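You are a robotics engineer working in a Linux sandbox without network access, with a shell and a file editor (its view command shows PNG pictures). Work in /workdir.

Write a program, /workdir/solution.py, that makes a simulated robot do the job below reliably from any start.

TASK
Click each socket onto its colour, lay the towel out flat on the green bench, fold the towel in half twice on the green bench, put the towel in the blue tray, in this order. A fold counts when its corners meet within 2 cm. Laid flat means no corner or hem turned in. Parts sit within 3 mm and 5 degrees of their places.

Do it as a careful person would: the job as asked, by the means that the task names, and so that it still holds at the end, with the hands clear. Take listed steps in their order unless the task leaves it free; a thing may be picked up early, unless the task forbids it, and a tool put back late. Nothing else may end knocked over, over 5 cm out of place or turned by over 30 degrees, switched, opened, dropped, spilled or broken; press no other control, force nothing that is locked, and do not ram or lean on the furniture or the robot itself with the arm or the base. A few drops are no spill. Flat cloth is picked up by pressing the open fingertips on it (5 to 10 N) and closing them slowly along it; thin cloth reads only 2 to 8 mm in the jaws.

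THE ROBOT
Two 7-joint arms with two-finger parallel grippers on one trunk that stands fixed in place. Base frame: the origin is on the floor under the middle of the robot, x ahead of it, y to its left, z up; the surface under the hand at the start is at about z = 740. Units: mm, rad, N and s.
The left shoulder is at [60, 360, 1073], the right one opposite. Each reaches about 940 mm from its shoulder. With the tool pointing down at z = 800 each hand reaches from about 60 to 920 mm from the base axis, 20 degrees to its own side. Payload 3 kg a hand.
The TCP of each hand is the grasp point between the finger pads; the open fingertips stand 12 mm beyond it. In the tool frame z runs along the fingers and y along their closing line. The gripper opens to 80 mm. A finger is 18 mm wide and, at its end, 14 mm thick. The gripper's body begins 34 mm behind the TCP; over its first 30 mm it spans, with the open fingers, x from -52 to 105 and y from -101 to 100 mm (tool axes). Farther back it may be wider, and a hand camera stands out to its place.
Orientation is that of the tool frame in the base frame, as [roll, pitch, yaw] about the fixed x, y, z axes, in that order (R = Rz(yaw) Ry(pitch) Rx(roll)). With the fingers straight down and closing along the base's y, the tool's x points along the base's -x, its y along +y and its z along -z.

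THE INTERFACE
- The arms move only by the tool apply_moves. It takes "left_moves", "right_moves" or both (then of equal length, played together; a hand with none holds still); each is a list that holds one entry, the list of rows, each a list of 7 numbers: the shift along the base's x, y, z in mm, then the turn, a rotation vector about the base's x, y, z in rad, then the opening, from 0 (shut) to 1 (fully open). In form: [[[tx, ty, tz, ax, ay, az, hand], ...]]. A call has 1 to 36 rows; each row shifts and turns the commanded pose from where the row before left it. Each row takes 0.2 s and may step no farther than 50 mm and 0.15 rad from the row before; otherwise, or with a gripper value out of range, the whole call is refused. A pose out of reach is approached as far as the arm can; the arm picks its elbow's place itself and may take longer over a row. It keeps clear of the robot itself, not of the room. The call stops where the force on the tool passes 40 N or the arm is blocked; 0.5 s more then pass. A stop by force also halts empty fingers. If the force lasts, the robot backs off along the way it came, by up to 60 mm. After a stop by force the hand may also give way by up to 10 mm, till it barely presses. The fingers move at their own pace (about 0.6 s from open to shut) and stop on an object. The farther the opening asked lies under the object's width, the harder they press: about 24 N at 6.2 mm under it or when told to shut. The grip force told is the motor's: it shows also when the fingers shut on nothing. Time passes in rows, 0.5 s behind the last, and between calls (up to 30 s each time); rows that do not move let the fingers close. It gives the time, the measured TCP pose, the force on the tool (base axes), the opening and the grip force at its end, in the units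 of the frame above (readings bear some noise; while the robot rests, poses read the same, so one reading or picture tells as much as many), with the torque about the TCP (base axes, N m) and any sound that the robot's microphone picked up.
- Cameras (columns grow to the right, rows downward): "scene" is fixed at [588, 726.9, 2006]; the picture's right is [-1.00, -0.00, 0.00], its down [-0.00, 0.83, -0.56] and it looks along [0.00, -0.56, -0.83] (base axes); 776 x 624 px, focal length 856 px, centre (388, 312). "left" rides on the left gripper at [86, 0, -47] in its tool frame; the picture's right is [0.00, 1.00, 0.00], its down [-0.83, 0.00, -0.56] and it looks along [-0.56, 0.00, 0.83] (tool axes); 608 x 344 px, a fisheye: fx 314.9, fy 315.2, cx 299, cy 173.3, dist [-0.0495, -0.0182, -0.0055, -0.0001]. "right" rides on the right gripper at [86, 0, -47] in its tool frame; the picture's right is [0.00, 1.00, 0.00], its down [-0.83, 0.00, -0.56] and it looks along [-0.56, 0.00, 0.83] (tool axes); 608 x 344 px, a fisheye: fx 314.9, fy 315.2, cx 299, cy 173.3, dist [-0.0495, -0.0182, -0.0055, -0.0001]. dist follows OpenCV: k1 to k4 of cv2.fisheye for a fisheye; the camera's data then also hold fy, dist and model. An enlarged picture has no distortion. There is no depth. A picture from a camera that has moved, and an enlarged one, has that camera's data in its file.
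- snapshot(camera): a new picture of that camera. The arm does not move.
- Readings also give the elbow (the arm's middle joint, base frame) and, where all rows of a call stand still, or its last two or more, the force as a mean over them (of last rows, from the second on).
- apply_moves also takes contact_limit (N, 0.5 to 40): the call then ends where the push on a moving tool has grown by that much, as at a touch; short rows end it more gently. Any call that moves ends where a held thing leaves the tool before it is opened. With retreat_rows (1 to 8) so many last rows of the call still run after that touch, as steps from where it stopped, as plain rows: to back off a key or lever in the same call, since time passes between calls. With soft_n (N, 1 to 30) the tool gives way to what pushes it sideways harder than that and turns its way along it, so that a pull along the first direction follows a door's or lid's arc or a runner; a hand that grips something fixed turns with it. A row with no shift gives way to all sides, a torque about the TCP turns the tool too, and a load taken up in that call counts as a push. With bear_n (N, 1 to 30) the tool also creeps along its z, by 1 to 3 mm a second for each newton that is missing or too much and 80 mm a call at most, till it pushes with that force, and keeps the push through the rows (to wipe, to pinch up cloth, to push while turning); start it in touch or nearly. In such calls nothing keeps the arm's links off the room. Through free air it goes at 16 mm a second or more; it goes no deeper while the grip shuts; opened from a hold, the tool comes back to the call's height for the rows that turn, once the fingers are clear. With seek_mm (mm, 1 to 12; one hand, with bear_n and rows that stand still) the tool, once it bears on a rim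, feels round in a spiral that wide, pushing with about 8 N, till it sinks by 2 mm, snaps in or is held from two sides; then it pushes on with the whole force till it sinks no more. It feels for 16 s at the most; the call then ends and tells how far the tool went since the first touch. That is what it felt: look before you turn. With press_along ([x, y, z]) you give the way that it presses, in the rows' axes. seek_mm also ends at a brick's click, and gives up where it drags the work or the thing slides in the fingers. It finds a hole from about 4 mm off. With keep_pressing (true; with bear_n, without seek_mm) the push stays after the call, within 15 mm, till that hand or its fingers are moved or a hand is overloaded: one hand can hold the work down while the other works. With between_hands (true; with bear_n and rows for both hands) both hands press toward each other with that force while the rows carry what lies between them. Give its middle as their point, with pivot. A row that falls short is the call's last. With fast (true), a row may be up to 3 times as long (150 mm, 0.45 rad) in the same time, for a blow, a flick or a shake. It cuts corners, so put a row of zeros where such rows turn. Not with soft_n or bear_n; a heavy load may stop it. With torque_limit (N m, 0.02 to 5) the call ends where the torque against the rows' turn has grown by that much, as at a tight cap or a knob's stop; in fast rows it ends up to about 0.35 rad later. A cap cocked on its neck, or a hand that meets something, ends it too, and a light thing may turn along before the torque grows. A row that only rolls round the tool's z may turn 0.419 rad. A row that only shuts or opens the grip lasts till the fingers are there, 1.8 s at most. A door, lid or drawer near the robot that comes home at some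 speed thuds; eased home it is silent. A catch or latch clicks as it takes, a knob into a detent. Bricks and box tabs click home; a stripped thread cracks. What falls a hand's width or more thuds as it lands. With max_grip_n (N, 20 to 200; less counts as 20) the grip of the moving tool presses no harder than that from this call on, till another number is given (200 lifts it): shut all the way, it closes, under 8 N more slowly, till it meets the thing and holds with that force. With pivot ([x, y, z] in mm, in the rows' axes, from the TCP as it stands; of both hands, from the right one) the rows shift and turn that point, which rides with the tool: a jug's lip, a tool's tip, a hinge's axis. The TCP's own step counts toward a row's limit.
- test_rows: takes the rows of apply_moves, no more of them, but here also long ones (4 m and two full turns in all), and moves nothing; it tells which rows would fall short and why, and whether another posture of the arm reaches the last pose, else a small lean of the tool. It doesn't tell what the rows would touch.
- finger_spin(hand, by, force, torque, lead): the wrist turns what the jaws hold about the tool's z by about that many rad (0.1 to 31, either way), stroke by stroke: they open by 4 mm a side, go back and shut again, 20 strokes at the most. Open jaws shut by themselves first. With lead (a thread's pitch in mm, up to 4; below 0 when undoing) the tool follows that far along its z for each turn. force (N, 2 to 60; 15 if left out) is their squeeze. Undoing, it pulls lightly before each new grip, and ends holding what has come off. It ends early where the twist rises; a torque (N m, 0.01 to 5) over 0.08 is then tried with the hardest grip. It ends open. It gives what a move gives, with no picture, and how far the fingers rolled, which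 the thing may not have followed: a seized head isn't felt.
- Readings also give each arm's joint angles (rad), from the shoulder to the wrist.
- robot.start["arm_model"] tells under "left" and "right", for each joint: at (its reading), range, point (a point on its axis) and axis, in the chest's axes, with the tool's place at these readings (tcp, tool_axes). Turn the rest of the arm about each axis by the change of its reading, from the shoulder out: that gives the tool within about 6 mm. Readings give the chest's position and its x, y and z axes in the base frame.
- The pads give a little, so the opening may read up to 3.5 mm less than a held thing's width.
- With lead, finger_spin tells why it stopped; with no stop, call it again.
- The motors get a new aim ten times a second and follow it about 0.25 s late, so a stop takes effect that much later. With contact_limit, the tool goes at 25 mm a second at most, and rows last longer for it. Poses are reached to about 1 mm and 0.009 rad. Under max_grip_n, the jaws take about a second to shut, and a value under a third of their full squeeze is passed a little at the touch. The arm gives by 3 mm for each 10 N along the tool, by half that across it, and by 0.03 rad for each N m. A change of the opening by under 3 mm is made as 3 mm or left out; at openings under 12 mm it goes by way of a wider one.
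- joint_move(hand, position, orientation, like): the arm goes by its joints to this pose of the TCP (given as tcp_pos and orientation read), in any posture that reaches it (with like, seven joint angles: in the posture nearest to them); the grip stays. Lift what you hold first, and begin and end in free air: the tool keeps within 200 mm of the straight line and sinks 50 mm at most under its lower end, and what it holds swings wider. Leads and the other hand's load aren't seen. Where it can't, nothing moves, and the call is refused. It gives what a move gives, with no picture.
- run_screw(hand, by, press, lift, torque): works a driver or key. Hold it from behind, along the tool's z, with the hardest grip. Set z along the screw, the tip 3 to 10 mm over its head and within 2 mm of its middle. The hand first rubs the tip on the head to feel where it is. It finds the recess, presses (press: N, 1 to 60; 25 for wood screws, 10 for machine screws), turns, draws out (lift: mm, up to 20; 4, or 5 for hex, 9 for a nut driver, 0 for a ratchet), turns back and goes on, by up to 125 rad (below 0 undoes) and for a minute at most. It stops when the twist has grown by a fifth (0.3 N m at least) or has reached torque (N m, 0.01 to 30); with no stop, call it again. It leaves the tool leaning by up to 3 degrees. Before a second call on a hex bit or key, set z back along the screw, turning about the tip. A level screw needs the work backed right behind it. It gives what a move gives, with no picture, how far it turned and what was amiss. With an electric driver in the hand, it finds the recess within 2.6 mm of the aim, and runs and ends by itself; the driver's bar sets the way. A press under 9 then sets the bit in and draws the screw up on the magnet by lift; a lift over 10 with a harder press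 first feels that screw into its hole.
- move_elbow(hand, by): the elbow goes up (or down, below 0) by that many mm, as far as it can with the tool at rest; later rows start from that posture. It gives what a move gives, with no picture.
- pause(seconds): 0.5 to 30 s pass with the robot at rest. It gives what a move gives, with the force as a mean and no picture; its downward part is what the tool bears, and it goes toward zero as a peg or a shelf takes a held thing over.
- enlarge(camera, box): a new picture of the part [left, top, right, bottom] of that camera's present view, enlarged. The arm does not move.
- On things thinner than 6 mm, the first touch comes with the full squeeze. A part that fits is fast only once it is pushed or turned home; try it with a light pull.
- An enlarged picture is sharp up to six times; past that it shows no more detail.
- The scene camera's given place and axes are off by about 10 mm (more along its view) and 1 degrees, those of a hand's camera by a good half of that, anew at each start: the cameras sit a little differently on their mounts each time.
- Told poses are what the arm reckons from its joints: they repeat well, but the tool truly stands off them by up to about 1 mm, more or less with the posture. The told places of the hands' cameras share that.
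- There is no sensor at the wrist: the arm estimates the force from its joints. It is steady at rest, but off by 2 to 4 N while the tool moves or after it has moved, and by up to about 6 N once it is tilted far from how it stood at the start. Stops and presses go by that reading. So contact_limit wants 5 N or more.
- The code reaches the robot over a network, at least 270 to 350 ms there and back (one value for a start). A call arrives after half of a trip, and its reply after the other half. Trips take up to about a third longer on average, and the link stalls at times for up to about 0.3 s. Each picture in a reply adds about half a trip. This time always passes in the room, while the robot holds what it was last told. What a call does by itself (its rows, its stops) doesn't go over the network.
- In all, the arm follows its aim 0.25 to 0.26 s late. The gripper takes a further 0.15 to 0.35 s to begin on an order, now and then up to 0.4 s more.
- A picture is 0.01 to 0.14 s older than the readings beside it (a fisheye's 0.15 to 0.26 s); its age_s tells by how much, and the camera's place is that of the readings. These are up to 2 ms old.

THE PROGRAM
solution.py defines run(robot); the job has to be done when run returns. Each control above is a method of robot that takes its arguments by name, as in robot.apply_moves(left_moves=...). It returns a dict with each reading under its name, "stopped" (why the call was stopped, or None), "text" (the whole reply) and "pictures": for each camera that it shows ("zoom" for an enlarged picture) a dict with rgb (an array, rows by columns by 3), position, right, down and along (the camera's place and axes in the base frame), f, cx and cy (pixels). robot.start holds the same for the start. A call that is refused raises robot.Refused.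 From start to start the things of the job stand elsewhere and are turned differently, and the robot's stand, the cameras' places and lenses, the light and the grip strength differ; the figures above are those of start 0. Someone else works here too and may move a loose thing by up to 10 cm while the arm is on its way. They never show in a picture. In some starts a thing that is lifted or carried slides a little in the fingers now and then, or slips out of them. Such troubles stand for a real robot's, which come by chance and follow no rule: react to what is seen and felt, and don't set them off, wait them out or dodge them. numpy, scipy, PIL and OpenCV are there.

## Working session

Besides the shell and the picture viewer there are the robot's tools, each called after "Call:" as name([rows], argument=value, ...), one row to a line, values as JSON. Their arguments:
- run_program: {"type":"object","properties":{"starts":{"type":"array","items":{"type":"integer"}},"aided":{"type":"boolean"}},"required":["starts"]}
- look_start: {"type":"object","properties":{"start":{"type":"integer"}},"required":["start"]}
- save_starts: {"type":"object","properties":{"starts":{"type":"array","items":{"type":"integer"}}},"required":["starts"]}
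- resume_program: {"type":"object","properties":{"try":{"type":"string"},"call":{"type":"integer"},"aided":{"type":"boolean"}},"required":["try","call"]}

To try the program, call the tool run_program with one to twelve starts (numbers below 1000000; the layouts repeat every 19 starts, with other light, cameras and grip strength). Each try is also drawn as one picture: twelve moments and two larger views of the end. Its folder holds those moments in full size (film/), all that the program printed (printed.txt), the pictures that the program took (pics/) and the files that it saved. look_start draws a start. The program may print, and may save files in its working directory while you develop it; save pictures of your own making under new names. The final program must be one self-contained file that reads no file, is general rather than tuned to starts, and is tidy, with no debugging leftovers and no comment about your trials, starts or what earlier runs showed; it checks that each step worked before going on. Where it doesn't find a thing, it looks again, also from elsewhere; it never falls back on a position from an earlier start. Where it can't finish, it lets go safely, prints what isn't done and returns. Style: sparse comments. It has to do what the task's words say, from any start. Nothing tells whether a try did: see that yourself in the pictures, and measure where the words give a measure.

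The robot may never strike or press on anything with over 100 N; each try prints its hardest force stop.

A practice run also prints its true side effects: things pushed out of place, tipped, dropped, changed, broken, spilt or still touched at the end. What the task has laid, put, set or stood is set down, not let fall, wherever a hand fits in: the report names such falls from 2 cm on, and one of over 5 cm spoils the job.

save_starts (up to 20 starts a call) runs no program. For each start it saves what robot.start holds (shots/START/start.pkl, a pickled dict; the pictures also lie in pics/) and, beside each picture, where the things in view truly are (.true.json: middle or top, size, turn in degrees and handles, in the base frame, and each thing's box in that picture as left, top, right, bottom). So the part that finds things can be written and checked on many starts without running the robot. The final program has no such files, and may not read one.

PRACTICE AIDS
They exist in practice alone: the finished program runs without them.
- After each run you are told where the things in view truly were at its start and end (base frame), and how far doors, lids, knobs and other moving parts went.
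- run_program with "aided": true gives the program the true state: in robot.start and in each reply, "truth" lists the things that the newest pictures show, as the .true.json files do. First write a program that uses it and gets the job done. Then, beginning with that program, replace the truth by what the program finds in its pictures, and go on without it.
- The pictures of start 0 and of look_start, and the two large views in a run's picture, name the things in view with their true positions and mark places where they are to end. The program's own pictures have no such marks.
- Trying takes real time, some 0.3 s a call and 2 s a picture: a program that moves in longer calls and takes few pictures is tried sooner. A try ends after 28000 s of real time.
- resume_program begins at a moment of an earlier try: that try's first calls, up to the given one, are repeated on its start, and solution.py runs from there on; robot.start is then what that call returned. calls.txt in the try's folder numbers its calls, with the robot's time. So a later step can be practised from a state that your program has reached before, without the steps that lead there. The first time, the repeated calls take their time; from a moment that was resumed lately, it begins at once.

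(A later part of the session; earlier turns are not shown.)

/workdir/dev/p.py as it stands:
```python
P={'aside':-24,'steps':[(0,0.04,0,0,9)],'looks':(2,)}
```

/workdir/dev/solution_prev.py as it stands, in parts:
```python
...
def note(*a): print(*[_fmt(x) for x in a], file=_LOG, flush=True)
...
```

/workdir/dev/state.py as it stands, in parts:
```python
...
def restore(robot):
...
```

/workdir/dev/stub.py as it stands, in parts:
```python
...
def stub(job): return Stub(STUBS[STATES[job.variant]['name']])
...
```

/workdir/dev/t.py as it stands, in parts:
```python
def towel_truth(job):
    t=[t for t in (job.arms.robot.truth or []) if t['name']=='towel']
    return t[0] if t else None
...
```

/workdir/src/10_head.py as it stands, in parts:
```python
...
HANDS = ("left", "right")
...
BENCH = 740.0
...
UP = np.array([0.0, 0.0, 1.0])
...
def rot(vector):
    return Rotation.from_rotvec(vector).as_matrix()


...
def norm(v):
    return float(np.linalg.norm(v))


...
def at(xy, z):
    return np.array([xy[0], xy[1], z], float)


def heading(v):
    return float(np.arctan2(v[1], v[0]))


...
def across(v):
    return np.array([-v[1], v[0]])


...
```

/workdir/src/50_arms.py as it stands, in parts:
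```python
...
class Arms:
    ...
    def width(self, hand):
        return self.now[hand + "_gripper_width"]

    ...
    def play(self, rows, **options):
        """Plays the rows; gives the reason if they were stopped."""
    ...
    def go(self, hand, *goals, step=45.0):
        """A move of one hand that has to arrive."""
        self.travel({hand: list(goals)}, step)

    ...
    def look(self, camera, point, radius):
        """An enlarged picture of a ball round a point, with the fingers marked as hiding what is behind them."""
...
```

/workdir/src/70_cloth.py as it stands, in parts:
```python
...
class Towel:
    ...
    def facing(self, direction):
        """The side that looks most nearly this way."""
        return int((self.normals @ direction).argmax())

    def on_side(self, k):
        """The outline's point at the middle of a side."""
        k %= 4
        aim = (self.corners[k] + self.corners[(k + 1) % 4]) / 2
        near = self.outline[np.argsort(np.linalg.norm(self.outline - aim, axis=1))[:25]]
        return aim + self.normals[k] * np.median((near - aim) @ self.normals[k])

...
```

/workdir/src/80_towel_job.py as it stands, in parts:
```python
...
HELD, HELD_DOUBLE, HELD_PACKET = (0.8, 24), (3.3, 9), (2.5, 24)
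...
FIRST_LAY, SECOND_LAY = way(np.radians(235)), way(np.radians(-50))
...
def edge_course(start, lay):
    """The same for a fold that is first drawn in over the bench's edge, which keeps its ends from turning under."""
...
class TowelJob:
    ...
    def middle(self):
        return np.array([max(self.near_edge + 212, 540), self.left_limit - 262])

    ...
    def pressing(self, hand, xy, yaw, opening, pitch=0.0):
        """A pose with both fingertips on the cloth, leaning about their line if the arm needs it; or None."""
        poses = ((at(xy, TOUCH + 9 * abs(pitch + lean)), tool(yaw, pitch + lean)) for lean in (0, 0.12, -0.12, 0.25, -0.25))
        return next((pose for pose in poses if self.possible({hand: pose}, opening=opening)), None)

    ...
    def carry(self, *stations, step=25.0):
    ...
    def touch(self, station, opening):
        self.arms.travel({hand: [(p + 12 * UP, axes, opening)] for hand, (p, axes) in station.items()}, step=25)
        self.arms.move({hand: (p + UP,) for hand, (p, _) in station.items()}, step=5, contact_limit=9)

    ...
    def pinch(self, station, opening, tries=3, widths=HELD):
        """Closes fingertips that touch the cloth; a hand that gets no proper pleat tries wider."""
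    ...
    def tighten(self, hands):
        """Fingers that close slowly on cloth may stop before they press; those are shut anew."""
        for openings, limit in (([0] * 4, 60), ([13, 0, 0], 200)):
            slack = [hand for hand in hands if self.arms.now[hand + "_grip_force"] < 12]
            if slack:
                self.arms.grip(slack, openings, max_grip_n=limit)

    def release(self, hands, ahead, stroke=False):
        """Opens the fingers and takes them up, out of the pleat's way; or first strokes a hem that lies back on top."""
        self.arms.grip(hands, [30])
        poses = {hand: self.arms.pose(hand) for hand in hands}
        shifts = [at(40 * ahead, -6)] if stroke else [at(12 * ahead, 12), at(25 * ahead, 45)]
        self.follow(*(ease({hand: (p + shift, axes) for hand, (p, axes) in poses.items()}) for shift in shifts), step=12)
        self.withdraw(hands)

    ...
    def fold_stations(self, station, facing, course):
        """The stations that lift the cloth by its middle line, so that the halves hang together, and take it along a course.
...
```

```bash
cd /workdir; cat dev/xt.py dev/x40.py dev/x27.py dev/build.sh dev/go.sh dev/xr.sh; cat dev/x42.py; cat dev/pk.py; ls runs 2>/dev/null | tail -3; ls
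```

```text
def towel_truth(job):
    t=[t for t in (job.arms.robot.truth or []) if t['name']=='towel']
    return t[0] if t else None
def truth(job,towel=None):
    t=towel_truth(job)
    if not t: return ''
    C=np.array(t['own_corners']); D=np.linalg.norm(C[:,None]-C,axis=2)
    return 'open %.2f z %s d %s'%(t['lies_open'],(C[:,2]-740).astype(int).tolist(),[int(D[i,j]) for i,j in ((0,1),(1,2),(2,3),(3,0),(0,2),(1,3))])
def label(job,tip):
    t=towel_truth(job)
    if not t: return ''
    d=np.linalg.norm(np.array(t['own_corners'])[:,:2]-tip.xy,axis=1); return '%d:%d'%(d.argmin(),d.min())
STYLES=((15,15,1.571,40),(13,13,-0.785,44))
def STYLE(job,towel):
    return STYLES[int(job.variant%2)] if towel.share>0.45 else STYLES[1]
HARD_CAP=1250
_cit=TowelJob.check_in_tray
def _cit2(self):
    try: _cit(self)
    finally: note('TRAYLOOK',self.arms.look('right',at(self.tray.place.middle,BENCH),150).name)
_tj=TowelJob.run
def _tj2(self):
    note('SOCKETS done',self.arms.clock); _tj(self); note('END',truth(self))
TowelJob.run=_tj2
HARD_CAP=1000; CAP=820
class TimeUp(Exception): pass
_spread=TowelJob.spread
def _spread2(self,*a):
    if self.arms.now['clock']>CAP: raise TimeUp
    return _spread(self,*a)
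TowelJob.spread=_spread2
def run(robot):
    global ARCH_TRIES,SPINE_PINCH
    k=int(round(robot.start['left_tcp_pos'][0]*10))
    ARCH_TRIES,SPINE_PINCH=((6,2),(2,5))[k&1],(56,70)[k>>1&1]; note('VARIANT',ARCH_TRIES,SPINE_PINCH)
    arms=Arms(robot); sj=SocketJob(arms); sj.calibrate()
    job=TowelJob(arms,sj.rail,sj.board)
    try: job.run()
    except Trouble as e: note('FAILED',e)
    except TimeUp: note('TIME UP'); return
    arms.look('scene',at(job.tray.place.middle,BENCH),250); note('END',truth(job))
#!/bin/bash
# build.sh [experiment.py] -> development build with hooks;  build.sh final -> clean file
cd /workdir
if [ "$1" = final ]; then cat src/[0-9]*.py | grep -v '^ *note(' > solution.py; else cat src/[0-9]*.py $1 dev/hooks.py > solution.py; fi
python3 -c "import ast;ast.parse(open('solution.py').read())" && wc -l solution.py
#!/bin/bash
cd /workdir; echo "P=$1" > dev/p.py; cat dev/xt.py dev/st${3:-451}.py dev/p.py dev/${2:-x41}.py > dev/t.py; dev/build.sh dev/t.py
#!/bin/bash
cd /workdir; r=$(ls runs | grep "^$1" | head -1); grep -E "^(VARIANT|BENCH|GAP|LIFT|PULL|TRAY|Trace|[A-Za-z]*Error|  File|STEP)|bear_n" runs/$r/log.txt | sed -E "s/\{'bear_n': ([0-9]*)\}/b\1/; s/ v0[0-9]*_(uv|see)//" | cut -c1-130; python3 dev/show.py "$r/v*_see*" ${2:-330} 4
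HARD_CAP=2000
ORDER=P.get('order') or {'408':[1,2,3,0],'451':[2,1,0,3]}[STATES[0]['name'].split('start')[1][:3]]
def see(job,tag,out,point,org=[None]):
    v=job.arms.look('right',job.arms.tcp('right')-10*UP,70)
    C=np.array(towel_truth(job)['own_corners'])[ORDER]; D=np.linalg.norm(C[:,None]-C,axis=2); Q=C[:,:2]-C[1:3,:2].mean(0)
    org[0]=C[1,:2] if org[0] is None else org[0]
    note(tag,v.name,'slid %.0f'%((C[1,:2]-org[0])@-out),'u',(Q@-out).round().astype(int).tolist(),'v',(Q@across(out)).round().astype(int).tolist(),'z',(C[:,2]-740).astype(int).tolist(),'max %d'%D.max(),'w',job.arms.width('right'))

def run(robot):
    arms,job=restore(robot); packet=stub(job); k=packet.facing(SECOND_LAY); out=packet.normals[k]; place=job.tray.place
    job.holding=lambda *a:['right']
    mid=at(packet.middle,750); note('VARIANT',P); W=P.get('W',78)
    pin=at(packet.on_side(k)-(W-P.get('beyond',5))*out+P.get('aside',0)*across(out),BENCH+3.5)
    def pose(q):
        g,t,du,dz=q; R=rot(at(t*across(out),0))
        return pin+at(du*out,dz)+R@at(max(g,8)/2*out,12), R@tool(heading(out)+np.pi/2)
    q=np.array([W,P.get('tilt',0.04),0,0.]); station={'right':pose(q)}
    job.hover(station,W); job.touch(station,W)
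    arms.grip(['right'],[W]*2,bear_n=P.get('N',9))
    for *r,N in P['steps']:
        r=np.array(r,float); n=int(np.ceil(max(abs(r-q)/[4,0.05,4,4]))); qs=np.linspace(q,r,n+1)
        gaps=np.r_[qs[1:,0],r[0],[0]*2*int(r[0]==0)]; poses=[pose(x) for x in [q,*qs]+[r]*3]; q=r
        arms.play({'right':[[*(b[0]-a[0]),*rotvec(b[1]@a[1].T),g/80] for a,b,g in zip(poses,poses[1:],gaps)]},**({'bear_n':N} if N else {}))
        if r[0]==0: job.tighten(station)
        see(job,'GAP %d'%r[0],out,mid)
    into=min(np.r_[place.axes.T,-place.axes.T],key=lambda axis:axis[1]); p=arms.tcp('right'); tail=p[:2]-90*out
    for n,q in enumerate([p+at(40*out,P.get('first',7))]+[at(place.middle+a*into+P.get('aside',0)*across(into),TOUCH+h) for a,h in P.get('path',((-250,25),(-175,66),(-80,66),(10,42),(40,14)))]):
        stations=[]
        for r in np.linspace(p,q,int(norm(q-p)/20)+2)[1:]:
            tail=r[:2]+90*unit(tail-r[:2]); d=unit(r[:2]-tail); stations.append({'right':(r,rot(at(P.get('lean',0)*across(d),0))@tool(heading(d)+np.pi/2))})
        p=q; job.carry(*stations)
        if n in P.get('looks',range(9)): see(job,'STEP %d'%n,d,mid)
    arms.grip(['right'],[30]); arms.rise('right',BENCH+120); see(job,'TRAY',d,mid)
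exec(open('/workdir/dev/ld.py').read())
import re
def one(run,n):
    return load(f'{run}/v{n:03d}_*')[0]
def corners(run,n): return np.array(tw(one(run,n))['own_corners'])
def offs(C,u,v):
    P=np.c_[C[:,:2]@u,C[:,:2]@v]; P-=P.mean(0); D=np.linalg.norm(C[:,None]-C,axis=2)
    return 'u %s v %s z %s max %d pairs %d'%(P[:,0].round().astype(int),P[:,1].round().astype(int),(C[:,2]-740).astype(int),D.max(),max(D[0,1],D[2,3],D[0,3],D[1,2]))
for d in sorted(glob.glob('/workdir/runs/'+sys.argv[1])):
    run=os.path.basename(d); L=open(d+'/log.txt').read().split('\n')
    last=0; flat=None; st=None
    for i,l in enumerate(L):
        m=re.search(r' v(\d+)_',l)
        if m: last=int(m.group(1))
        if l.startswith('## fold 1'): flat=last; st=None
        if l.startswith('## fold 2'):
            C0=corners(run,flat); C=corners(run,last); B=np.argsort(C0[:,0])[:2]; T=np.argsort(C0[:,0])[2:]
            B=B[np.argsort(C[B,0])]; T=T[np.argsort(C[T,0])]; st=1; pin=[]; strip=C
        if l.startswith('pinched') and st: pin.append(l[8:])
        if l.startswith('STATE') and st==1:
            st=None
            if len(pin)!=1 and len(sys.argv)<3: continue
            C=corners(run,last); order=[T[0],B[0],B[1],T[1]]
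            if C[T[0],2]+C[B[0],2]<0: pass
            P=towel_of([one(run,n) for n in range(last-3,last+1)]); k=P.facing(SECOND_LAY); u=-P.normals[k]; v=P.normals[(k+1)%4]
            print(run[9:],last,*pin,offs(C[order],u,v),P.lengths.round().astype(int),P.gaps.round().astype(int)); st=2
        if l.startswith('IN TRAY') and st==2:
            C=corners(run,last); P=Towel([one(run,last-1),one(run,last)],mid_of([one(run,last)]),z=CLOTH+5); k=P.facing([0,-1]); u=-P.normals[k]; v=P.normals[(k+1)%4]
            print('      tray',offs(C[order],u,v),P.lengths.round().astype(int),P.gaps.round().astype(int)); st=None
089_start472
089_start473
089_start474
dev
pics
runs
shots
solution.py
src
src_bak_ctx10
src_bak_ctx9
start0
```

```bash
cd /workdir; python3 dev/pk.py '089_*' all; ls runs | cut -c1-3 | uniq -c | awk '$1>3' | tr '\n' ' '
```

```text
457 135 (4.40) u [-4  7  4 -7] v [ 0 -2 -4  5] z [7 2 1 1] max 16 pairs 14 [189 185 186 185] [5 5 4 3]
      tray u [-4  3  0  0] v [-2 -2 -2  6] z [10  8  7  5] max 10 pairs 10 [196 152 162 162] [10  5 20  3]
458 111 (3.70) u [ 119  119 -118 -120] v [ 62  60 -64 -58] z [ 3  1  1 13] max 342 pairs 340 [158 363 297 241] [  9   1 129  26]
458 155 (3.70) u [ -6  12   6 -12] v [ 5 -8 -5  8] z [5 2 1 1] max 29 pairs 23 [189 183 188 197] [14  8  5  5]
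460 98 (4.00) u [ 0  3  3 -7] v [ 0 -2 -2  4] z [9 3 1 1] max 12 pairs 12 [192 186 187 188] [6 5 4 5]
      tray u [-1  0  0  0] v [0 0 0 1] z [12  8  7  5] max 7 pairs 7 [191 166 176 136] [6 2 4 1]
461 112 (3.60) u [  2   7   4 -13] v [ 2 -2 -3  3] z [3 2 1 1] max 20 pairs 18 [190 180 186 186] [5 6 4 3]
      tray u [  1   4   6 -10] v [ 0 -1 -5  5] z [9 7 6 5] max 17 pairs 17 [196 152 167 137] [10  3  0  0]
461 156 (4.30) u [ -1   8   3 -10] v [ 1 -4 -3  7] z [5 1 1 1] max 20 pairs 16 [194 183 186 185] [9 4 3 3]
      tray u [ 0  2 -1 -2] v [-1 -2 -2  4] z [10  8  7  5] max 7 pairs 7 [199 157 169 136] [11  4 14  1]
465 113 (3.60) u [-1  5  4 -7] v [-2 -2  0  4] z [18  3  1  1] max 18 pairs 18 [193 179 187 183] [5 3 3 6]
      tray u [-3  0  1  1] v [-1 -1 -1  4] z [18  8  6  5] max 14 pairs 14 [196 164 171 173] [ 7  4  5 16]
468 129 (4.20) u [  5   6   2 -13] v [-2 -3 -2  7] z [12  3  2  1] max 23 pairs 23 [193 181 184 182] [8 2 4 1]
      tray u [  4   5   2 -11] v [-4 -4 -2 11] z [15  8  7  5] max 23 pairs 23 [199 138 160 159] [14 12  7  5]
469 184 (3.50) u [ 2  5  1 -9] v [ 1 -2  0  1] z [5 4 3 1] max 14 pairs 11 [189 184 185 185] [4 4 3 5]
      tray u [ 1  2 -2 -1] v [-2 -2  2  2] z [11  8  7  5] max 7 pairs 7 [195 163 169 163] [ 9  4  1 13]
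471 161 (5.50) u [  4   8   4 -16] v [ 0 -4 -2  6] z [2 1 1 1] max 25 pairs 21 [192 182 186 183] [5 3 3 2]
      tray u [-15   8   6   2] v [ -2 -14   3  13] z [11 10  7  5] max 27 pairs 25 [181 182 188 188] [7 7 5 3]
472 143 (4.10) u [  8   6   3 -16] v [ 0 -3 -6  9] z [8 2 1 1] max 26 pairs 26 [193 180 184 191] [8 7 0 3]
      tray u [-3 -3  4  3] v [ 0  0 -5  5] z [15  7  6  5] max 13 pairs 12 [193 165 180 187] [6 2 1 9]
473 98 (2.10) (1.50) (2.90) u [ 172  173 -174 -171] v [-2 -4  2  4] z [7 1 1 2] max 359 pairs 359 [204 267 200 383] [42  1  1 33]
473 138 (5.50) u [  4   5   3 -12] v [ 4 -6 -3  5] z [3 2 1 1] max 20 pairs 16 [192 180 186 182] [4 8 2 2]
      tray u [-31 -11  25  17] v [ -1 -16   6  12] z [24 37  4  1] max 59 pairs 55 [170 235 189 194] [ 6 10  6  8]
474 101 (4.50) u [ 1  4  4 -8] v [ 3  0 -5  3] z [6 5 3 1] max 14 pairs 14 [192 177 184 180] [3 4 3 4]
      tray u [-12   5   6   2] v [ 1  1 -4  2] z [10  9  7  6] max 19 pairs 17 [186 177 179 190] [1 6 1 7]
      4 004       6 007       4 008       4 010       5 011       6 012       7 016       6 034       6 037      12 042      12 044      12 047      12 050      12 057      12 068      12 078      12 089 
```

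```bash
cd /workdir; cat dev/f1.py; python3 dev/f1.py '089_*'; cat dev/hooks.py
```

```text
exec(open('/workdir/dev/ld.py').read())
import re
def one(run,n): return load(f'{run}/v{n:03d}_*')[0]
def corners(run,n): return np.array(tw(one(run,n))['own_corners'])
R=[]
for d in sorted(glob.glob('/workdir/runs/'+sys.argv[1])):
    run=os.path.basename(d); last=0; flat=None
    for l in open(d+'/log.txt'):
        m=re.search(r' v(\d+)_',l)
        if m: last=int(m.group(1))
        if l.startswith('## fold 1'): flat=last
        if l.startswith('STATE') and flat:
            C0=corners(run,flat); C=corners(run,last); flat=None; B=np.argsort(C0[:,0])[:2]; T=np.argsort(C0[:,0])[2:]
            B=B[np.argsort(C[B,0])]; T=T[np.argsort(C[T,0])]; a=unit(C[B[1],:2]-C[B[0],:2]); b=across(a); b*=np.sign(b@-FIRST_LAY)
            r=[(C[T[i],:2]-C[B[i],:2])@w for w in (b,a) for i in (0,1)]
            if np.abs(r).max()<30: R.append(r)
            print(run[9:],'top-bottom outward',np.round(r[:2]),'along',np.round(r[2:]))
print(np.mean(R,0),np.std(R,0))
457 top-bottom outward [2. 5.] along [ 6. -2.]
457 top-bottom outward [6. 7.] along [ 7. -1.]
458 top-bottom outward [2. 5.] along [-2. -5.]
458 top-bottom outward [4. 6.] along [ 4. -4.]
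460 top-bottom outward [2. 3.] along [-1. -3.]
461 top-bottom outward [2. 4.] along [ 1. -3.]
461 top-bottom outward [8. 4.] along [ 5. -3.]
465 top-bottom outward [2. 2.] along [-1. -4.]
468 top-bottom outward [1. 5.] along [-1. -3.]
469 top-bottom outward [4. 1.] along [-0. -4.]
471 top-bottom outward [2. 7.] along [ 4. -4.]
472 top-bottom outward [4. 6.] along [7. 1.]
472 top-bottom outward [ 5. 12.] along [-5. -6.]
473 top-bottom outward [2. 4.] along [ 1. -1.]
473 top-bottom outward [6. 3.] along [-5. -6.]
474 top-bottom outward [2. 6.] along [2. 0.]
[ 3.31  4.91  1.42 -3.04] [2.06 2.4  3.77 1.92]


# ======== development hooks
import pickle as _pk, time as _time, traceback as _tb
_LOG = open('log.txt', 'w'); _N = [0, 0]; _T0 = _time.time()
def _fmt(x):
    if isinstance(x, np.ndarray): return str(np.round(x.astype(float), 2 if np.abs(x).max(initial=0) < 4 else 1).tolist()).replace(' ', '')
    if isinstance(x, (float, np.floating)): return '%.2f' % x
    if isinstance(x, (list, tuple)): return '(' + ' '.join(_fmt(y) for y in x) + ')'
    return str(x)
def note(*a): print(*[_fmt(x) for x in a], file=_LOG, flush=True)
class _Spy:
    def __init__(s, r): s._r = r; s.start = r.start; s.Refused = r.Refused; s.truth = r.start.get('truth'); s.pic = None
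    def __getattr__(s, name):
        def call(**kw):
            out = getattr(s._r, name)(**kw); _N[0] += 1
            if out.get('clock',0)>globals().get('HARD_CAP',1e9): raise KeyboardInterrupt('HARD CAP')
            if out.get('truth'): s.truth = out['truth']
            if name == 'enlarge': s.pic = out['pictures']['zoom']
            elif name == 'test_rows': note('  #%d test' % _N[0], out['text'][:260].replace('\n', ' '))
            else:
                hs = [h for h in HANDS if h + '_moves' in kw or kw.get('hand') == h] or HANDS
                note('  #%d t=%.0f' % (_N[0], out['clock']), name if name != 'apply_moves' else len(kw[hs[0] + '_moves'][0]), {k: v for k, v in kw.items() if 'moves' not in k} or '',
                     *[(h[0], np.array(out[h + '_tcp_pos']), np.round(out[h + '_wrist_force']).astype(int).tolist(), out[h + '_gripper_width'], round(out[h + '_grip_force'])) for h in hs],
                     (out['stopped'] or '')[:150], out.get('heard', '') or '',
                     *['| ' + l[:300] for l in out['text'].split('\n') if l.strip() and not l.startswith(('clock', 'left_', 'right_', 'chest', 'left joints', 'right joints', 'stopped', 'heard', 'truth'))][:3])
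            return out
        return call
_look = Arms.look
def _look2(self, camera, point, radius):
    import sys
    v = _look(self, camera, point, radius); _N[1] += 1; v.name = 'v%03d_%s' % (_N[1], sys._getframe(1).f_code.co_name.strip('<>'))
    pic = dict(self.robot.pic); pic['rgb'] = cv2.imencode('.png', pic['rgb'])[1]
    _pk.dump(dict(pic=pic, camera=camera, mount=self.mounts[camera].copy(), free=np.packbits(v.free > 0.5), truth=self.robot.truth,
                  now={k: x for k, x in self.now.items() if k not in ('pictures', 'arm_model')}), open(v.name + '.pkl', 'wb'))
    note('  #%d %s %s' % (_N[0], v.name, camera))
    return v
Arms.look = _look2
_run = run
def run(robot):
    try: _run(_Spy(robot))
    except KeyboardInterrupt: note('HARD CAP')
    except Exception: note(_tb.format_exc()); print(_tb.format_exc()[-400:])
    note('real time', _time.time() - _T0)
```

```bash
cd /workdir; for r in runs/078_* runs/089_*; do grep -hE "^(arch|hangs)" $r/log.txt | cut -c1-100 | sed "s/^/${r:14} /"; done; for n in 080 083 086 088; do r=$(ls runs | grep "^$n" | head -1); grep -E "^(VARIANT|GAP|STEP|TRAY)" runs/$r/log.txt | cut -c1-150; done
```

```text
437 arch 6.50 4.20 5
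437 hangs (6.20 4.20) open 0.06 z [-49, -45, -54, -52] d [44, 15, 26, 8, 33, 38]
438 arch 6.20 3.90 5
438 hangs (5.10 3.90) open 0.07 z [-45, -42, -54, -51] d [50, 15, 24, 17, 41, 35]
440 arch 4.00 3.80 5
440 hangs (4.00 3.80) open 0.07 z [-61, -47, -48, -60] d [15, 12, 18, 18, 21, 22]
441 arch 4.90 3.40 5
441 hangs (4.90 3.40) open 0.06 z [-43, -54, -59, -50] d [16, 17, 10, 34, 31, 23]
441 arch 4.60 3.40 5
441 hangs (3.40 3.40) open 0.08 z [-66, -58, -49, -54] d [24, 18, 59, 24, 41, 44]
443 arch 4.70 4.20 5
443 hangs (4.70 3.90) open 0.07 z [-58, -55, -47, -47] d [19, 10, 40, 20, 25, 36]
444 arch 4.80 4.20 5
444 hangs (4.80 4.20) open 0.06 z [-53, -43, -44, -51] d [18, 61, 43, 4, 47, 20]
445 arch 5.60 4.20 5
445 hangs (5.20 3.80) open 0.06 z [-51, -47, -54, -54] d [31, 11, 24, 5, 26, 31]
445 arch 7.30 4.20 5
445 hangs (7.00 3.80) open 0.06 z [-47, -48, -53, -48] d [43, 19, 20, 9, 25, 39]
448 arch 4.50 5.40 5
448 hangs (4.50 5.10) open 0.07 z [-56, -54, -46, -39] d [21, 17, 41, 22, 38, 32]
451 arch 4.60 4.00 5
451 hangs (4.60 4.00) open 0.06 z [-57, -58, -49, -47] d [22, 12, 50, 22, 31, 43]
454 arch 4.50 4.20 5
454 hangs (4.50 4.20) open 0.05 z [-58, -57, -50, -51] d [24, 8, 42, 19, 26, 41]
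457 arch 4.90 4.40 5
457 hangs (4.90 4.20) open 0.06 z [-57, -42, -46, -54] d [17, 48, 19, 23, 41, 33]
458 arch 4.20 3.50 5
458 hangs (4.00 3.50) open 0.07 z [-55, -48, -30, -28] d [35, 23, 69, 37, 51, 64]
460 arch 6.80 4.00 5
460 hangs (6.50 4.00) open 0.06 z [-56, -48, -50, -60] d [12, 42, 18, 17, 33, 28]
461 arch 4.10 3.60 5
461 hangs (4.10 3.60) open 0.06 z [-55, -56, -41, -43] d [2, 42, 60, 22, 44, 24]
461 arch 6.50 4.30 5
461 hangs (6.10 4.30) open 0.06 z [-41, -39, -53, -49] d [52, 17, 21, 24, 45, 31]
465 arch 5.20 3.60 5
465 hangs (5.10 3.50) open 0.06 z [-56, -47, -49, -57] d [16, 58, 43, 2, 45, 18]
468 arch 5.50 4.20 5
468 hangs (5.20 4.20) open 0.06 z [-58, -58, -52, -47] d [12, 17, 45, 20, 28, 31]
469 arch 5.20 3.50 5
469 hangs (5.20 3.50) open 0.06 z [-50, -45, -56, -56] d [39, 17, 14, 13, 26, 29]
471 arch 4.60 5.50 5
471 hangs (4.60 5.50) open 0.07 z [-47, -56, -56, -44] d [12, 22, 27, 54, 30, 48]
472 arch 4.10 4.10 5
472 hangs (4.10 4.10) open 0.05 z [-65, -56, -52, -51] d [9, 29, 35, 18, 31, 11]
473 arch 5.60 5.50 5
473 hangs (5.50 5.50) open 0.07 z [-61, -48, -51, -55] d [26, 39, 21, 7, 21, 25]
474 arch 6.10 4.30 5
474 hangs (5.80 4.50) open 0.06 z [-58, -56, -48, -49] d [9, 12, 40, 23, 21, 31]
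VARIANT {'W': 58, 'tilt': 0.04, 'beyond': 5, 'N': 9, 'stages': (58, 46, 34, 22, 0)}
GAP 46 v003_uv slid -1 u (-6 1 -1 -10) v (6 0 0 5) z (5 5 1 1) max 12 w 44.80
GAP 34 v005_uv slid -2 u (-5 1 -1 -9) v (6 0 0 6) z (5 5 1 1) max 12 w 32.50
GAP 22 v007_uv slid -1 u (-5 1 -1 -9) v (6 0 0 4) z (5 5 1 1) max 12 w 21.00
GAP 0 v009_uv slid 7 u (-6 1 -1 -9) v (6 0 0 5) z (5 5 1 1) max 11 w 13.30
VARIANT {'steps': [(17, 0.04, 0, 0, 9)]}
GAP 17 v001_see slid 0 u (-3 2 -2 -15) v (6 0 0 7) z (5 4 2 1) max 18 w 19.10
VARIANT {'aside': -35, 'steps': [(0, 0.04, 0, 0, 9)], 'looks': (0, 2, 4)}
GAP 0 v001_see slid 0 u (-3 2 -2 -16) v (6 0 0 7) z (5 4 2 1) max 19 w 8.60
STEP 0 v002_see slid -31 u (-3 2 -2 -15) v (6 0 0 8) z (5 4 2 1) max 18 w 8.60
STEP 2 v003_see slid -272 u (-3 1 -1 -16) v (5 0 0 6) z (5 4 2 1) max 18 w 8.60
STEP 4 v004_see slid -431 u (-3 1 -1 -3) v (6 1 -1 2) z (9 8 6 5) max 7 w 8.20
TRAY v005_see slid -448 u (-6 0 0 -3) v (6 1 -1 3) z (9 8 6 5) max 9 w 30.40
VARIANT {'aside': -24, 'steps': [(0, 0.04, 0, 0, 9)], 'looks': (2,)}
GAP 0 v001_see slid 0 u (-5 2 -2 -16) v (5 0 0 5) z (5 4 3 1) max 18 w 7.60
STEP 2 v002_see slid -242 u (-7 1 -1 -15) v (-2 0 0 7) z (6 4 3 1) max 18 w 6.90
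TRAY v003_see slid -430 u (-14 1 -1 -4) v (7 0 0 5) z (10 8 7 5) max 16 w 29.70
```

```bash
cd /workdir; ls dev; grep -n "## fold 2" -A22 runs/089_start472/log.txt | cut -c1-220 | tail -40; grep -n "def restore" -A30 dev/st451.py | cut -c1-200
```

```text
a1.py
a2.py
ap.py
base.py
br.py
brief.sh
build.sh
cal.pkl
corn.py
crop.py
curl.npy
curl.py
dry.py
ed.py
f1.py
f2.py
go.sh
hang.py
hang2.py
hooks.py
ih.py
k1.py
last.sh
layouts.py
lays.py
ld.py
lg.sh
lr.sh
m0.png
m1.png
m2.png
m3.png
m4.png
mix.py
mkst.py
mock.py
mont.py
old_80.py
p.py
pics.py
pk.py
pk2.py
q.py
q2.py
red.py
res.sh
rv.sh
sc.py
show.py
socks.pkl
solution_prev.py
src_042
src_047
src_050
st408.py
st451.py
state.py
states.txt
states_strip.txt
stub.py
sum.sh
surveys.pkl
sv.py
t.py
tab.py
tb.sh
tf.sh
v.png
v2.png
x1.py
x10.py
x11.py
x12.py
x13.py
x14.py
x15.py
x16.py
x17.py
x18.py
x2.py
x20.py
x21.py
x22.py
x23.py
x24.py
x25.py
x26.py
x27.py
x28.py
x29.py
x3.py
x30.py
x31.py
x32.py
x33.py
x34.py
x4.py
x40.py
x41.py
x42.py
x5.py
x6.py
x7.py
x8.py
x9.py
x_core.py
xc.py
xp.py
xr.py
xr.sh
xt.py
666:## fold 2
667-  #490 t=1071 16  (l [532.8,-21.1,814.0] (0 1 0) 51.90 0) (r [438.3,-149.2,813.9] (1 -3 1) 51.90 0)   | stops so far: 1, the hardest at 40 N
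668-  #491 v138_genexpr left
669-  #492 v139_genexpr right
670-  #493 t=1074 2  (r [438.3,-149.8,766.5] (-1 -3 2) 51.90 0)   | stops so far: 1, the hardest at 40 N
671-  #494 t=1075 3 {'contact_limit': 9} (r [439.4,-150.1,755.7] (0 -2 3) 51.90 0)   | stops so far: 1, the hardest at 40 N
672-  #495 t=1081 11 {'bear_n': 7} (r [440.1,-149.2,754.5] (1 0 7) 4.10 26)   | stops so far: 1, the hardest at 40 N
673-pinched (4.10)
674-  #496 t=1082 5  (r [444.1,-141.0,816.3] (-1 0 -1) 4.10 27)   | stops so far: 1, the hardest at 40 N
675-  #497 t=1084 5  (l [531.9,-20.7,761.3] (-1 0 0) 76.00 0)   | stops so far: 1, the hardest at 40 N
676-  #498 t=1091 13  (l [532.7,-21.0,761.2] (-1 0 0) 4.10 27)   | stops so far: 1, the hardest at 40 N
677-arch 4.10 4.10 5
678-  #499 t=1099 33  (l [208.4,119.5,849.0] (-1 -1 -1) 4.10 28) (r [207.8,-43.9,850.2] (-1 0 0) 4.10 27)   | stops so far: 1, the hardest at 40 N
679-hangs (4.10 4.10) open 0.05 z [-65, -56, -52, -51] d [9, 29, 35, 18, 31, 11]
680-  #500 t=1105 25  (l [578.0,-69.6,767.0] (-2 0 0) 4.10 28) (r [453.7,-174.8,767.4] (1 1 2) 4.10 26)   | stops so far: 1, the hardest at 40 N
681-  #501 t=1106 1  (l [578.5,-69.6,767.3] (0 1 0) 30.20 0) (r [453.5,-175.1,767.0] (0 1 1) 30.20 0)   | stops so far: 1, the hardest at 40 N
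682-  #502 t=1108 5  (l [595.0,-88.9,811.9] (-1 2 -2) 30.20 0) (r [469.9,-195.0,812.2] (0 0 -1) 30.20 0)   | stops so far: 1, the hardest at 40 N
683-  #503 t=1110 3  (l [594.7,-38.7,850.6] (-1 -1 -1) 30.20 0) (r [469.4,-244.4,849.6] (0 0 -1) 30.20 0)   | stops so far: 1, the hardest at 40 N
684-  #504 t=1112 8  (l [680.5,40.3,1106.9] (0 0 0) 79.50 0) (r [417.0,-252.8,1105.5] (0 -1 0) 79.80 0)   | stops so far: 1, the hardest at 40 N
685-  #505 v140_views_round left
686-  #506 v141_views_round right
687-  #507 t=1117 12  (l [416.9,55.0,1105.5] (0 -1 -1) 79.50 0) (r [678.9,-238.2,1105.5] (-1 -2 0) 79.80 0)   | stops so far: 1, the hardest at 40 N
688-  #508 v142_views_round left
3:def restore(robot):
4-    S=min(STATES,key=lambda S:abs(S['t']-robot.start['clock'])); note('RESUMED',S['name'],robot.start['clock'])
5-    robot.start=dict(robot.start); robot.start['pictures']=dict(robot.start.get('pictures') or {})
6-    for c in ('scene',)+HANDS:
7-        if c not in robot.start['pictures']: robot.start['pictures'][c]=robot._r.snapshot(camera=c)['pictures'][c]
8-    arms=Arms(robot); arms.mounts.update({k:np.array(v) for k,v in S['m'].items()})
9-    job=TowelJob(arms,Rail(np.array(S['rail'][0]+[766.]),rot([0,0,np.radians(S['rail'][1]+90)])),Rectangle(S['board'][0],np.radians(S['board'][1]+90),(170,90)))
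10-    job.near_edge,job.left_limit=S['b']; job.variant=STATES.index(S); (a,u),(b,v)=S['tr']
11-    job.tray.place=Rectangle(b,np.radians(v),TRAY); job.tray.moved=job.tray.place.middle-a; job.tray.turned=np.radians(v-u)
12-    return arms,job
13-
14-STUBS= {'078_start451:302': {'outline': [[351.8, -122.3], [352.1, -123.2], [352.5, -124.1], [352.9, -125.0], [353.4, -125.9], [354.0, -126.7], [354.5, -127.6], [355.1, -128.4], [355.6, -129.3], [35
15-
16-class Stub(Towel):
17-    def __init__(s,d): s.__dict__.update({k:np.array(v) for k,v in d.items()})
18-    def still_at(s,*a): return True
19-def stub(job): return Stub(STUBS[STATES[job.variant]['name']])
20-
```

```bash
cd /workdir; ls runs/089_start472 | grep -v pkl; ls runs/089_start472/pics | tail -5; ls runs/089_start472/pics | wc -l; tail -3 runs/089_start472/calls.txt | cut -c1-200; cat dev/show.py; cat dev/state.py dev/mkst.py | head -60
```

```text
calls.txt
film
film.png
log.txt
pics
printed.txt
solution.py
581_zoom.png
584_zoom.json
584_zoom.png
593_zoom.json
593_zoom.png
304
535 1184.8 s enlarge
536 1188.5 s joint_move
537 1192.3 s apply_moves
exec(open('/workdir/dev/ld.py').read())
vs=[v for p in sys.argv[1].split(',') for v in load(p)]
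ims=[]
for v in vs:
    im=np.uint8(v.img).copy()
    if tw(v) and len(sys.argv)>4: dots(im,v.project(np.array(tw(v)['own_corners'])),(0,255,255),3)
    ims.append(im)
montage(ims,int(sys.argv[3]),int(sys.argv[2]))
# state.py run:call ... -> prints a restore() for resumed experiments
import sys,re,glob,pickle,numpy as np
sys.path.insert(0,'/workdir/dev'); from layouts import things
S=[]
for arg in sys.argv[1:]:
    run,call=arg.split(':'); call=int(call); s=int(run.split('start')[1]); d=things(s%19)
    m={}
    for f in sorted(glob.glob(f'/workdir/runs/{run}/v*_views_round.pkl'))[:4]:
        x=pickle.load(open(f,'rb')); m[x['camera']]=x['mount'].tolist()
    log=open(f'/workdir/runs/{run}/log.txt').read()
    b=[float(x) for x in re.search(r'^bench (\S+) (\S+)',log,re.M).groups()]
    k=re.search(r'^  #%d '%(call+1),log,re.M); head=log[:k.start()] if k else log
    tr=re.findall(r'^tray (\S+) (\S+)',head,re.M); t=float(re.findall(r' t=(\d+)',head)[-1])
    r=d['socket rail']; bd=d['socket board']
    S.append(dict(t=t,m=m,rail=(r['centre'][:2],r['yaw']),board=(bd['centre'][:2],bd['yaw']),b=b,tr=[(eval(a),float(c)) for a,c in (tr[0],tr[-1])],name=arg))
print(f'''
STATES={S}
def restore(robot):
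    S=min(STATES,key=lambda S:abs(S['t']-robot.start['clock'])); note('RESUMED',S['name'],robot.start['clock'])
    robot.start=dict(robot.start); robot.start['pictures']=dict(robot.start.get('pictures') or {{}})
    for c in ('scene',)+HANDS:
        if c not in robot.start['pictures']: robot.start['pictures'][c]=robot._r.snapshot(camera=c)['pictures'][c]
    arms=Arms(robot); arms.mounts.update({{k:np.array(v) for k,v in S['m'].items()}})
    job=TowelJob(arms,Rail(np.array(S['rail'][0]+[766.]),rot([0,0,np.radians(S['rail'][1]+90)])),Rectangle(S['board'][0],np.radians(S['board'][1]+90),(170,90)))
    job.near_edge,job.left_limit=S['b']; job.variant=STATES.index(S); (a,u),(b,v)=S['tr']
    job.tray.place=Rectangle(b,np.radians(v),TRAY); job.tray.moved=job.tray.place.middle-a; job.tray.turned=np.radians(v-u)
    return arms,job
''')
# mkst.py run view_from view_to : stub of a resumed try's survey, with the state of states_strip.txt
exec(open('/workdir/dev/ld.py').read())
run,a,b=sys.argv[1],int(sys.argv[2]),int(sys.argv[3])
T=towel_of([load(f'{run}/v{n:03d}_*')[0] for n in range(a,b+1)])
print(open('/workdir/dev/states_strip.txt').read())
print('STUBS={k:',{k:np.round(getattr(T,k),4 if k=='normals' else 1).tolist() for k in ('outline','normals','corners','middle','lengths')},'for k in STUBS}')
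```

```bash
cd /workdir; python3 dev/show.py '089_start472/v14[0-3]*,089_start471/v15[89]*,089_start471/v16[01]*' 400 4
```

```text
(no output)
```

View /workdir/dev/v.png

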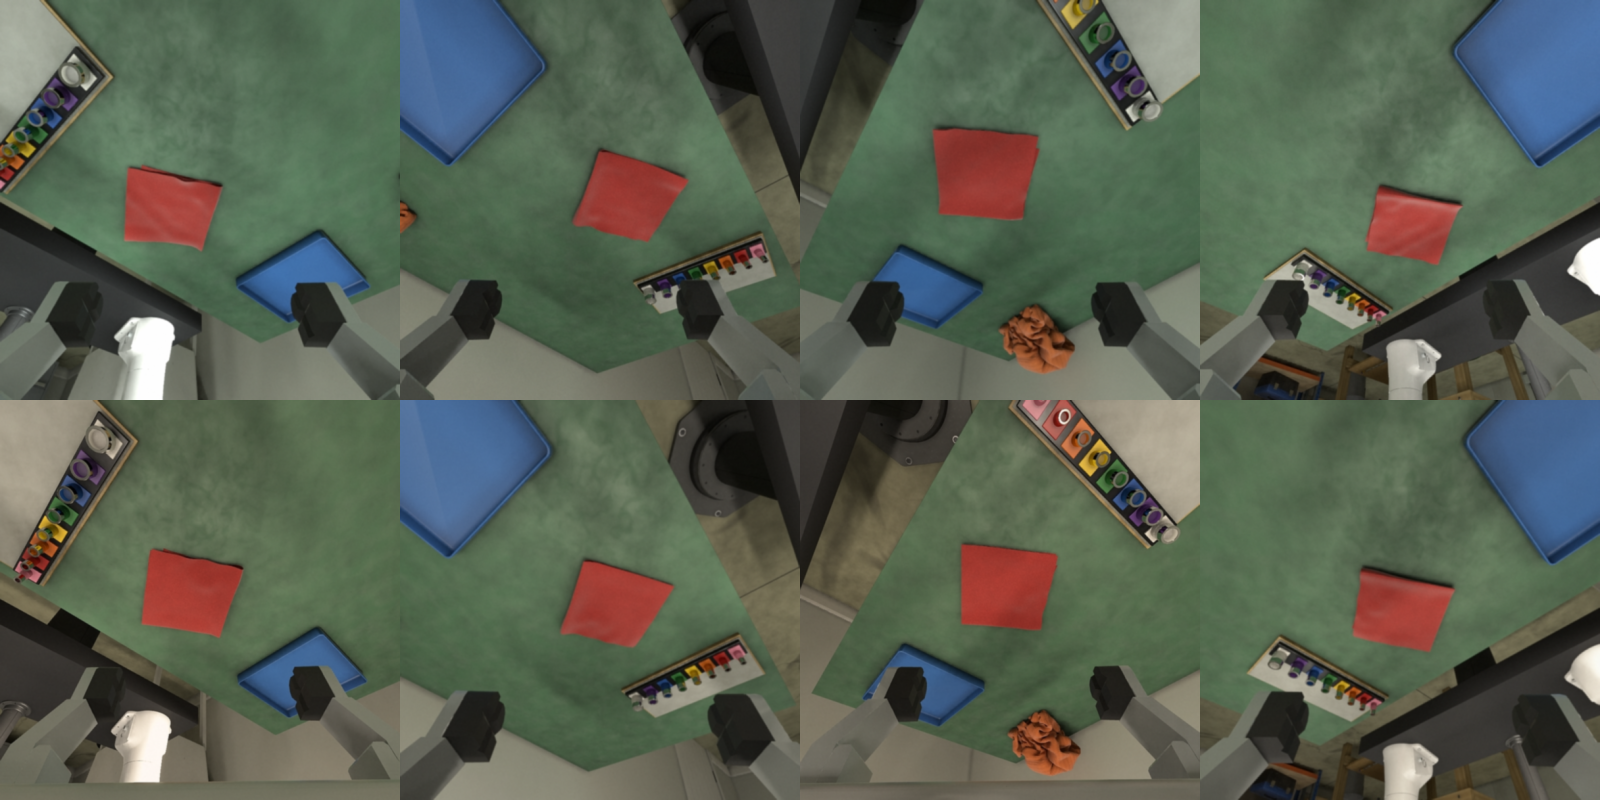

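```bash
cd /workdir; for r in runs/078_*; do grep -A1 "## fold 2" $r/log.txt | grep -oE "^  #[0-9]+ t=[0-9]+" | tr '\n' ' ' | sed "s/^/${r:14} /"; echo; done; python3 dev/pk.py '078_*' all | grep -v tray; grep -n "## fold 2" -B3 -A18 runs/078_start451/log.txt | cut -c1-170; cat dev/stub.py
```

```text
437   #332 t=608 
438   #404 t=742 

440   #414 t=842 
441   #342 t=658   #541 t=1169 
443   #325 t=576 
444   #365 t=709 
445   #307 t=570   #437 t=922 
448   #364 t=696 
449   #540 t=1039   #550 t=1054   #560 t=1068 
451   #278 t=500 
454   #425 t=791 
437 104 (4.20) u [-1  4  1 -4] v [ 2 -2 -4  4] z [4 4 1 1] max 10 pairs 9 [191 183 186 187] [6 3 3 5]
438 126 (3.90) u [ 0  7  1 -8] v [-2 -1 -2  5] z [11  8  2  1] max 17 pairs 14 [190 182 184 181] [7 3 4 6]
440 120 (3.80) u [  1   7   3 -11] v [ 4 -4 -4  5] z [3 4 2 1] max 20 pairs 17 [192 179 186 188] [8 8 3 4]
441 106 (3.40) u [ -1   4   6 -10] v [ 3 -3 -4  4] z [6 5 2 1] max 17 pairs 17 [192 179 185 182] [6 7 3 3]
441 158 (2.30) (3.40) u [  2   5   9 -16] v [ 11  -2 -10   1] z [4 1 1 1] max 26 pairs 26 [204 175 184 189] [10 17 18  3]
443 105 (4.20) u [  2   4   4 -11] v [ 3 -4 -4  4] z [11  4  2  1] max 17 pairs 17 [191 180 183 184] [6 3 4 3]
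444 110 (4.20) u [ 1  4  4 -9] v [-2 -3 -1  6] z [17  7  6  1] max 20 pairs 20 [194 184 186 181] [9 5 3 2]
445 97 (4.20) u [ 1  3  2 -5] v [ 1 -6  1  4] z [4 3 1 1] max 12 pairs 7 [192 183 183 180] [5 4 3 5]
445 133 (4.20) u [ 2  4  0 -6] v [ 0 -5 -2  7] z [13  6  1  2] max 15 pairs 15 [193 183 185 184] [10  3  4  5]
448 108 (5.40) u [  6   5   4 -14] v [ 1 -3 -4  6] z [9 3 1 1] max 22 pairs 22 [189 180 185 184] [4 5 5 1]
449 159 u [ 187  186 -188 -185] v [ 1  1 -4  2] z [2 1 1 2] max 374 pairs 373 [187 375 189 371] [6 1 3 7]
449 165 u [ 187  186 -188 -185] v [ 2  1 -4  1] z [2 1 1 2] max 374 pairs 373 [187 376 189 371] [5 0 3 7]
449 171 u [ 187  186 -188 -185] v [ 1  1 -4  1] z [2 1 1 2] max 374 pairs 373 [187 377 189 372] [6 0 3 7]
451 90 (4.00) u [  3   6   3 -12] v [ 3 -3 -3  4] z [5 4 2 1] max 19 pairs 16 [189 178 182 183] [3 3 2 3]
454 125 (4.20) u [  4   5   4 -13] v [ 0 -2 -3  6] z [4 2 1 1] max 20 pairs 18 [193 180 182 179] [6 4 3 0]
387-  #276 v083_views_round left
388-  #277 v084_views_round right
389-STATE 0.52 open 0.52 z [1, 1, 3, 14] d [370, 3, 372, 13, 371, 370] [187.8,381.1,188.3,374.0] [2.8,2.9,3.3,4.2] [0.68,0.3,0.8,1.48] [10.7,3.3,0.1,18.1]
390:## fold 2
391-  #278 t=500 16  (l [527.6,-90.5,814.8] (0 0 0) 51.80 0) (r [436.2,-223.8,814.8] (1 2 -2) 51.80 0)  
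392-  #279 v085_genexpr left
393-  #280 v086_genexpr right
394-  #281 t=502 2  (r [437.0,-223.4,766.5] (0 1 0) 51.80 0)  
395-  #282 t=504 3 {'contact_limit': 9} (r [436.2,-224.1,756.0] (0 1 -1) 51.80 0)  
396-  #283 t=508 11 {'bear_n': 7} (r [436.9,-224.1,754.7] (1 2 0) 4.00 32)  
397-pinched (4.00)
398-  #284 t=510 5  (r [442.6,-214.3,816.0] (0 2 -2) 4.00 32)  
399-  #285 t=512 5  (l [527.2,-90.7,760.9] (1 -1 0) 75.90 0)  
400-  #286 t=521 13  (l [527.1,-90.5,760.8] (1 0 0) 5.60 5)  
401-  #287 t=523 4 {'max_grip_n': 60} (l [527.1,-90.5,760.9] (1 0 0) 5.60 5)  
402-  #288 t=525 3 {'max_grip_n': 200} (l [527.1,-90.5,760.9] (1 0 0) 4.60 32)  
403-arch 4.60 4.00 5
404-  #289 t=532 31  (l [207.0,50.1,850.5] (1 -9 -1) 4.60 32) (r [205.1,-111.5,852.1] (1 8 0) 4.00 32)  
405-hangs (4.60 4.00) open 0.06 z [-57, -58, -49, -47] d [22, 12, 50, 22, 31, 43]
406-  #290 t=538 25  (l [576.4,-138.7,769.4] (-4 -3 5) 4.60 32) (r [450.5,-244.9,766.6] (2 4 0) 4.00 32)  
407-  #291 t=540 1  (l [576.2,-139.3,770.2] (1 -2 1) 29.70 0) (r [451.3,-244.6,767.9] (0 1 -2) 29.70 0)  
408-  #292 t=542 5  (l [593.4,-156.0,811.0] (0 -1 -1) 29.70 0) (r [464.9,-265.0,809.7] (1 2 -1) 29.70 0)  
# stub.py run:call ... -> the towel as last surveyed before that call
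exec(open('/workdir/dev/ld.py').read())
import re
out={}
for arg in sys.argv[1:]:
    run,call=arg.split(':'); log=open(f'/workdir/runs/{run}/log.txt').read()
    ns=[int(n) for c,n in re.findall(r'#(\d+) v(\d+)_views_round',log) if int(c)<=int(call)][-4:]
    T=towel_of([load(f'{run}/v{n:03d}_*')[0] for n in ns])
    out[arg]={k:np.round(getattr(T,k),4 if k=='normals' else 1).tolist() for k in ('outline','normals','corners','middle','lengths')}
print('STUBS=',out)
print('''
class Stub(Towel):
    def __init__(s,d): s.__dict__.update({k:np.array(v) for k,v in d.items()})
    def still_at(s,*a): return True
def stub(job): return Stub(STUBS[STATES[job.variant]['name']])
''')
```

```bash
cd /workdir; cp -r src src_bak_ctx11; (python3 dev/state.py 078_start451:280; python3 dev/stub.py 078_start451:280) > dev/st451b.py; wc -c dev/st451b.py
cat > dev/x43.py <<'EOF'
HARD_CAP=2000
ORDER=[2,1,0,3]
def C4(job): return np.array(towel_truth(job)['own_corners'])[ORDER]
def ends(job,tag,facing,out):
    C=C4(job); note(tag,'L4-L3 u %.1f v %.1f  L1-L2 u %.1f v %.1f'%((C[0]-C[1])[:2]@-facing,(C[0]-C[1])[:2]@out,(C[3]-C[2])[:2]@facing,(C[3]-C[2])[:2]@out),'inner %.0f'%norm(C[1]-C[2]),'z',(C[:,2]-740).astype(int).tolist(),[job.arms.width(h) for h in HANDS])
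def pk(job,tag,u,v):
    C=C4(job); Q=C[:,:2]-C[:,:2].mean(0); D=np.linalg.norm(C[:,None]-C,axis=2)
    note(tag,'u',(Q@u).round().astype(int).tolist(),'v',(Q@v).round().astype(int).tolist(),'z',(C[:,2]-740).astype(int).tolist(),'max %d'%D.max())
def see(job,hand,point,r=60): job.arms.look(hand,point,r)
def run(robot):
    arms,job=restore(robot); strip=stub(job); note('VARIANT',P); g=P.get
    spine=strip.facing(FIRST_LAY); facing=strip.normals[(spine+1)%4]; out=strip.normals[(spine+2)%4]
    def hem(hand,side,inside,lean,shift):
        o=strip.normals[side%4]; return job.pressing(hand,strip.on_side(side)-inside*o+shift*facing,heading(-o),60,-lean)
    station={'left':hem('left',spine+2,g('inside',14),g('lean',0.2),g('ls',0)),'right':hem('right',spine,g('rin',13),0.06,g('rs',0))}
    stations=job.fold_stations(station,facing,edge_course(np.array([job.near_edge-48,job.middle[1]+137]),SECOND_LAY))
    sp={'right':station['right']}; h=station['left'][0]; W=g('W',52)
    job.touch(sp,W); ends(job,'STEP flat',facing,out); job.pinch(sp,W,widths=HELD_DOUBLE); ends(job,'STEP pinch',facing,out)
    p,axes=station['right']
    for o,t,tl in g('tent',((11,64,0.05),)):
        job.carry({'right':(p+at(o*out,t),rot(at(-tl*across(out),0))@axes)},step=15); ends(job,'STEP tent',facing,out); see(job,'left',at(h,755))
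    a=g('above',5); w=g('open',76)
    arms.go('left',(at(h,BENCH+65),station['left'][1],w),(h+(a+15)*UP,),(h+a*UP,),step=15); see(job,'left',at(h,755))
    for lo,hi in g('stages',((w,0),)):
        gaps=[*np.arange(lo,hi,-g('rate',8)),hi]+[0,0]*(hi==0); n=len(gaps)
        arms.play({'left':[[*(g('creep',0)*facing/n),g('rise',0)/n,0,0,0,x/80] for x in gaps]})
        if hi==0: job.tighten(['left'])
        ends(job,'STEP gap %d'%hi,facing,out); see(job,'left',at(h,755))
    if g('stop'): return
    job.carry(*stations[:9]); pk(job,'STEP hang',np.array([1.,0]),np.array([0,1.]))
    u=-SECOND_LAY; v=across(SECOND_LAY)
    job.carry(*stations[9:],step=20); pk(job,'STEP laid',u,v)
    job.release(HANDS,SECOND_LAY); pk(job,'BENCH',u,v); see(job,'left',at(C4(job).mean(0)[:2]-120*u,745),110)
EOF
dev/go.sh "{'stages':((76,30),(30,0))}" x43 451b
```

```text
20305 dev/st451b.py
2194 solution.py
```

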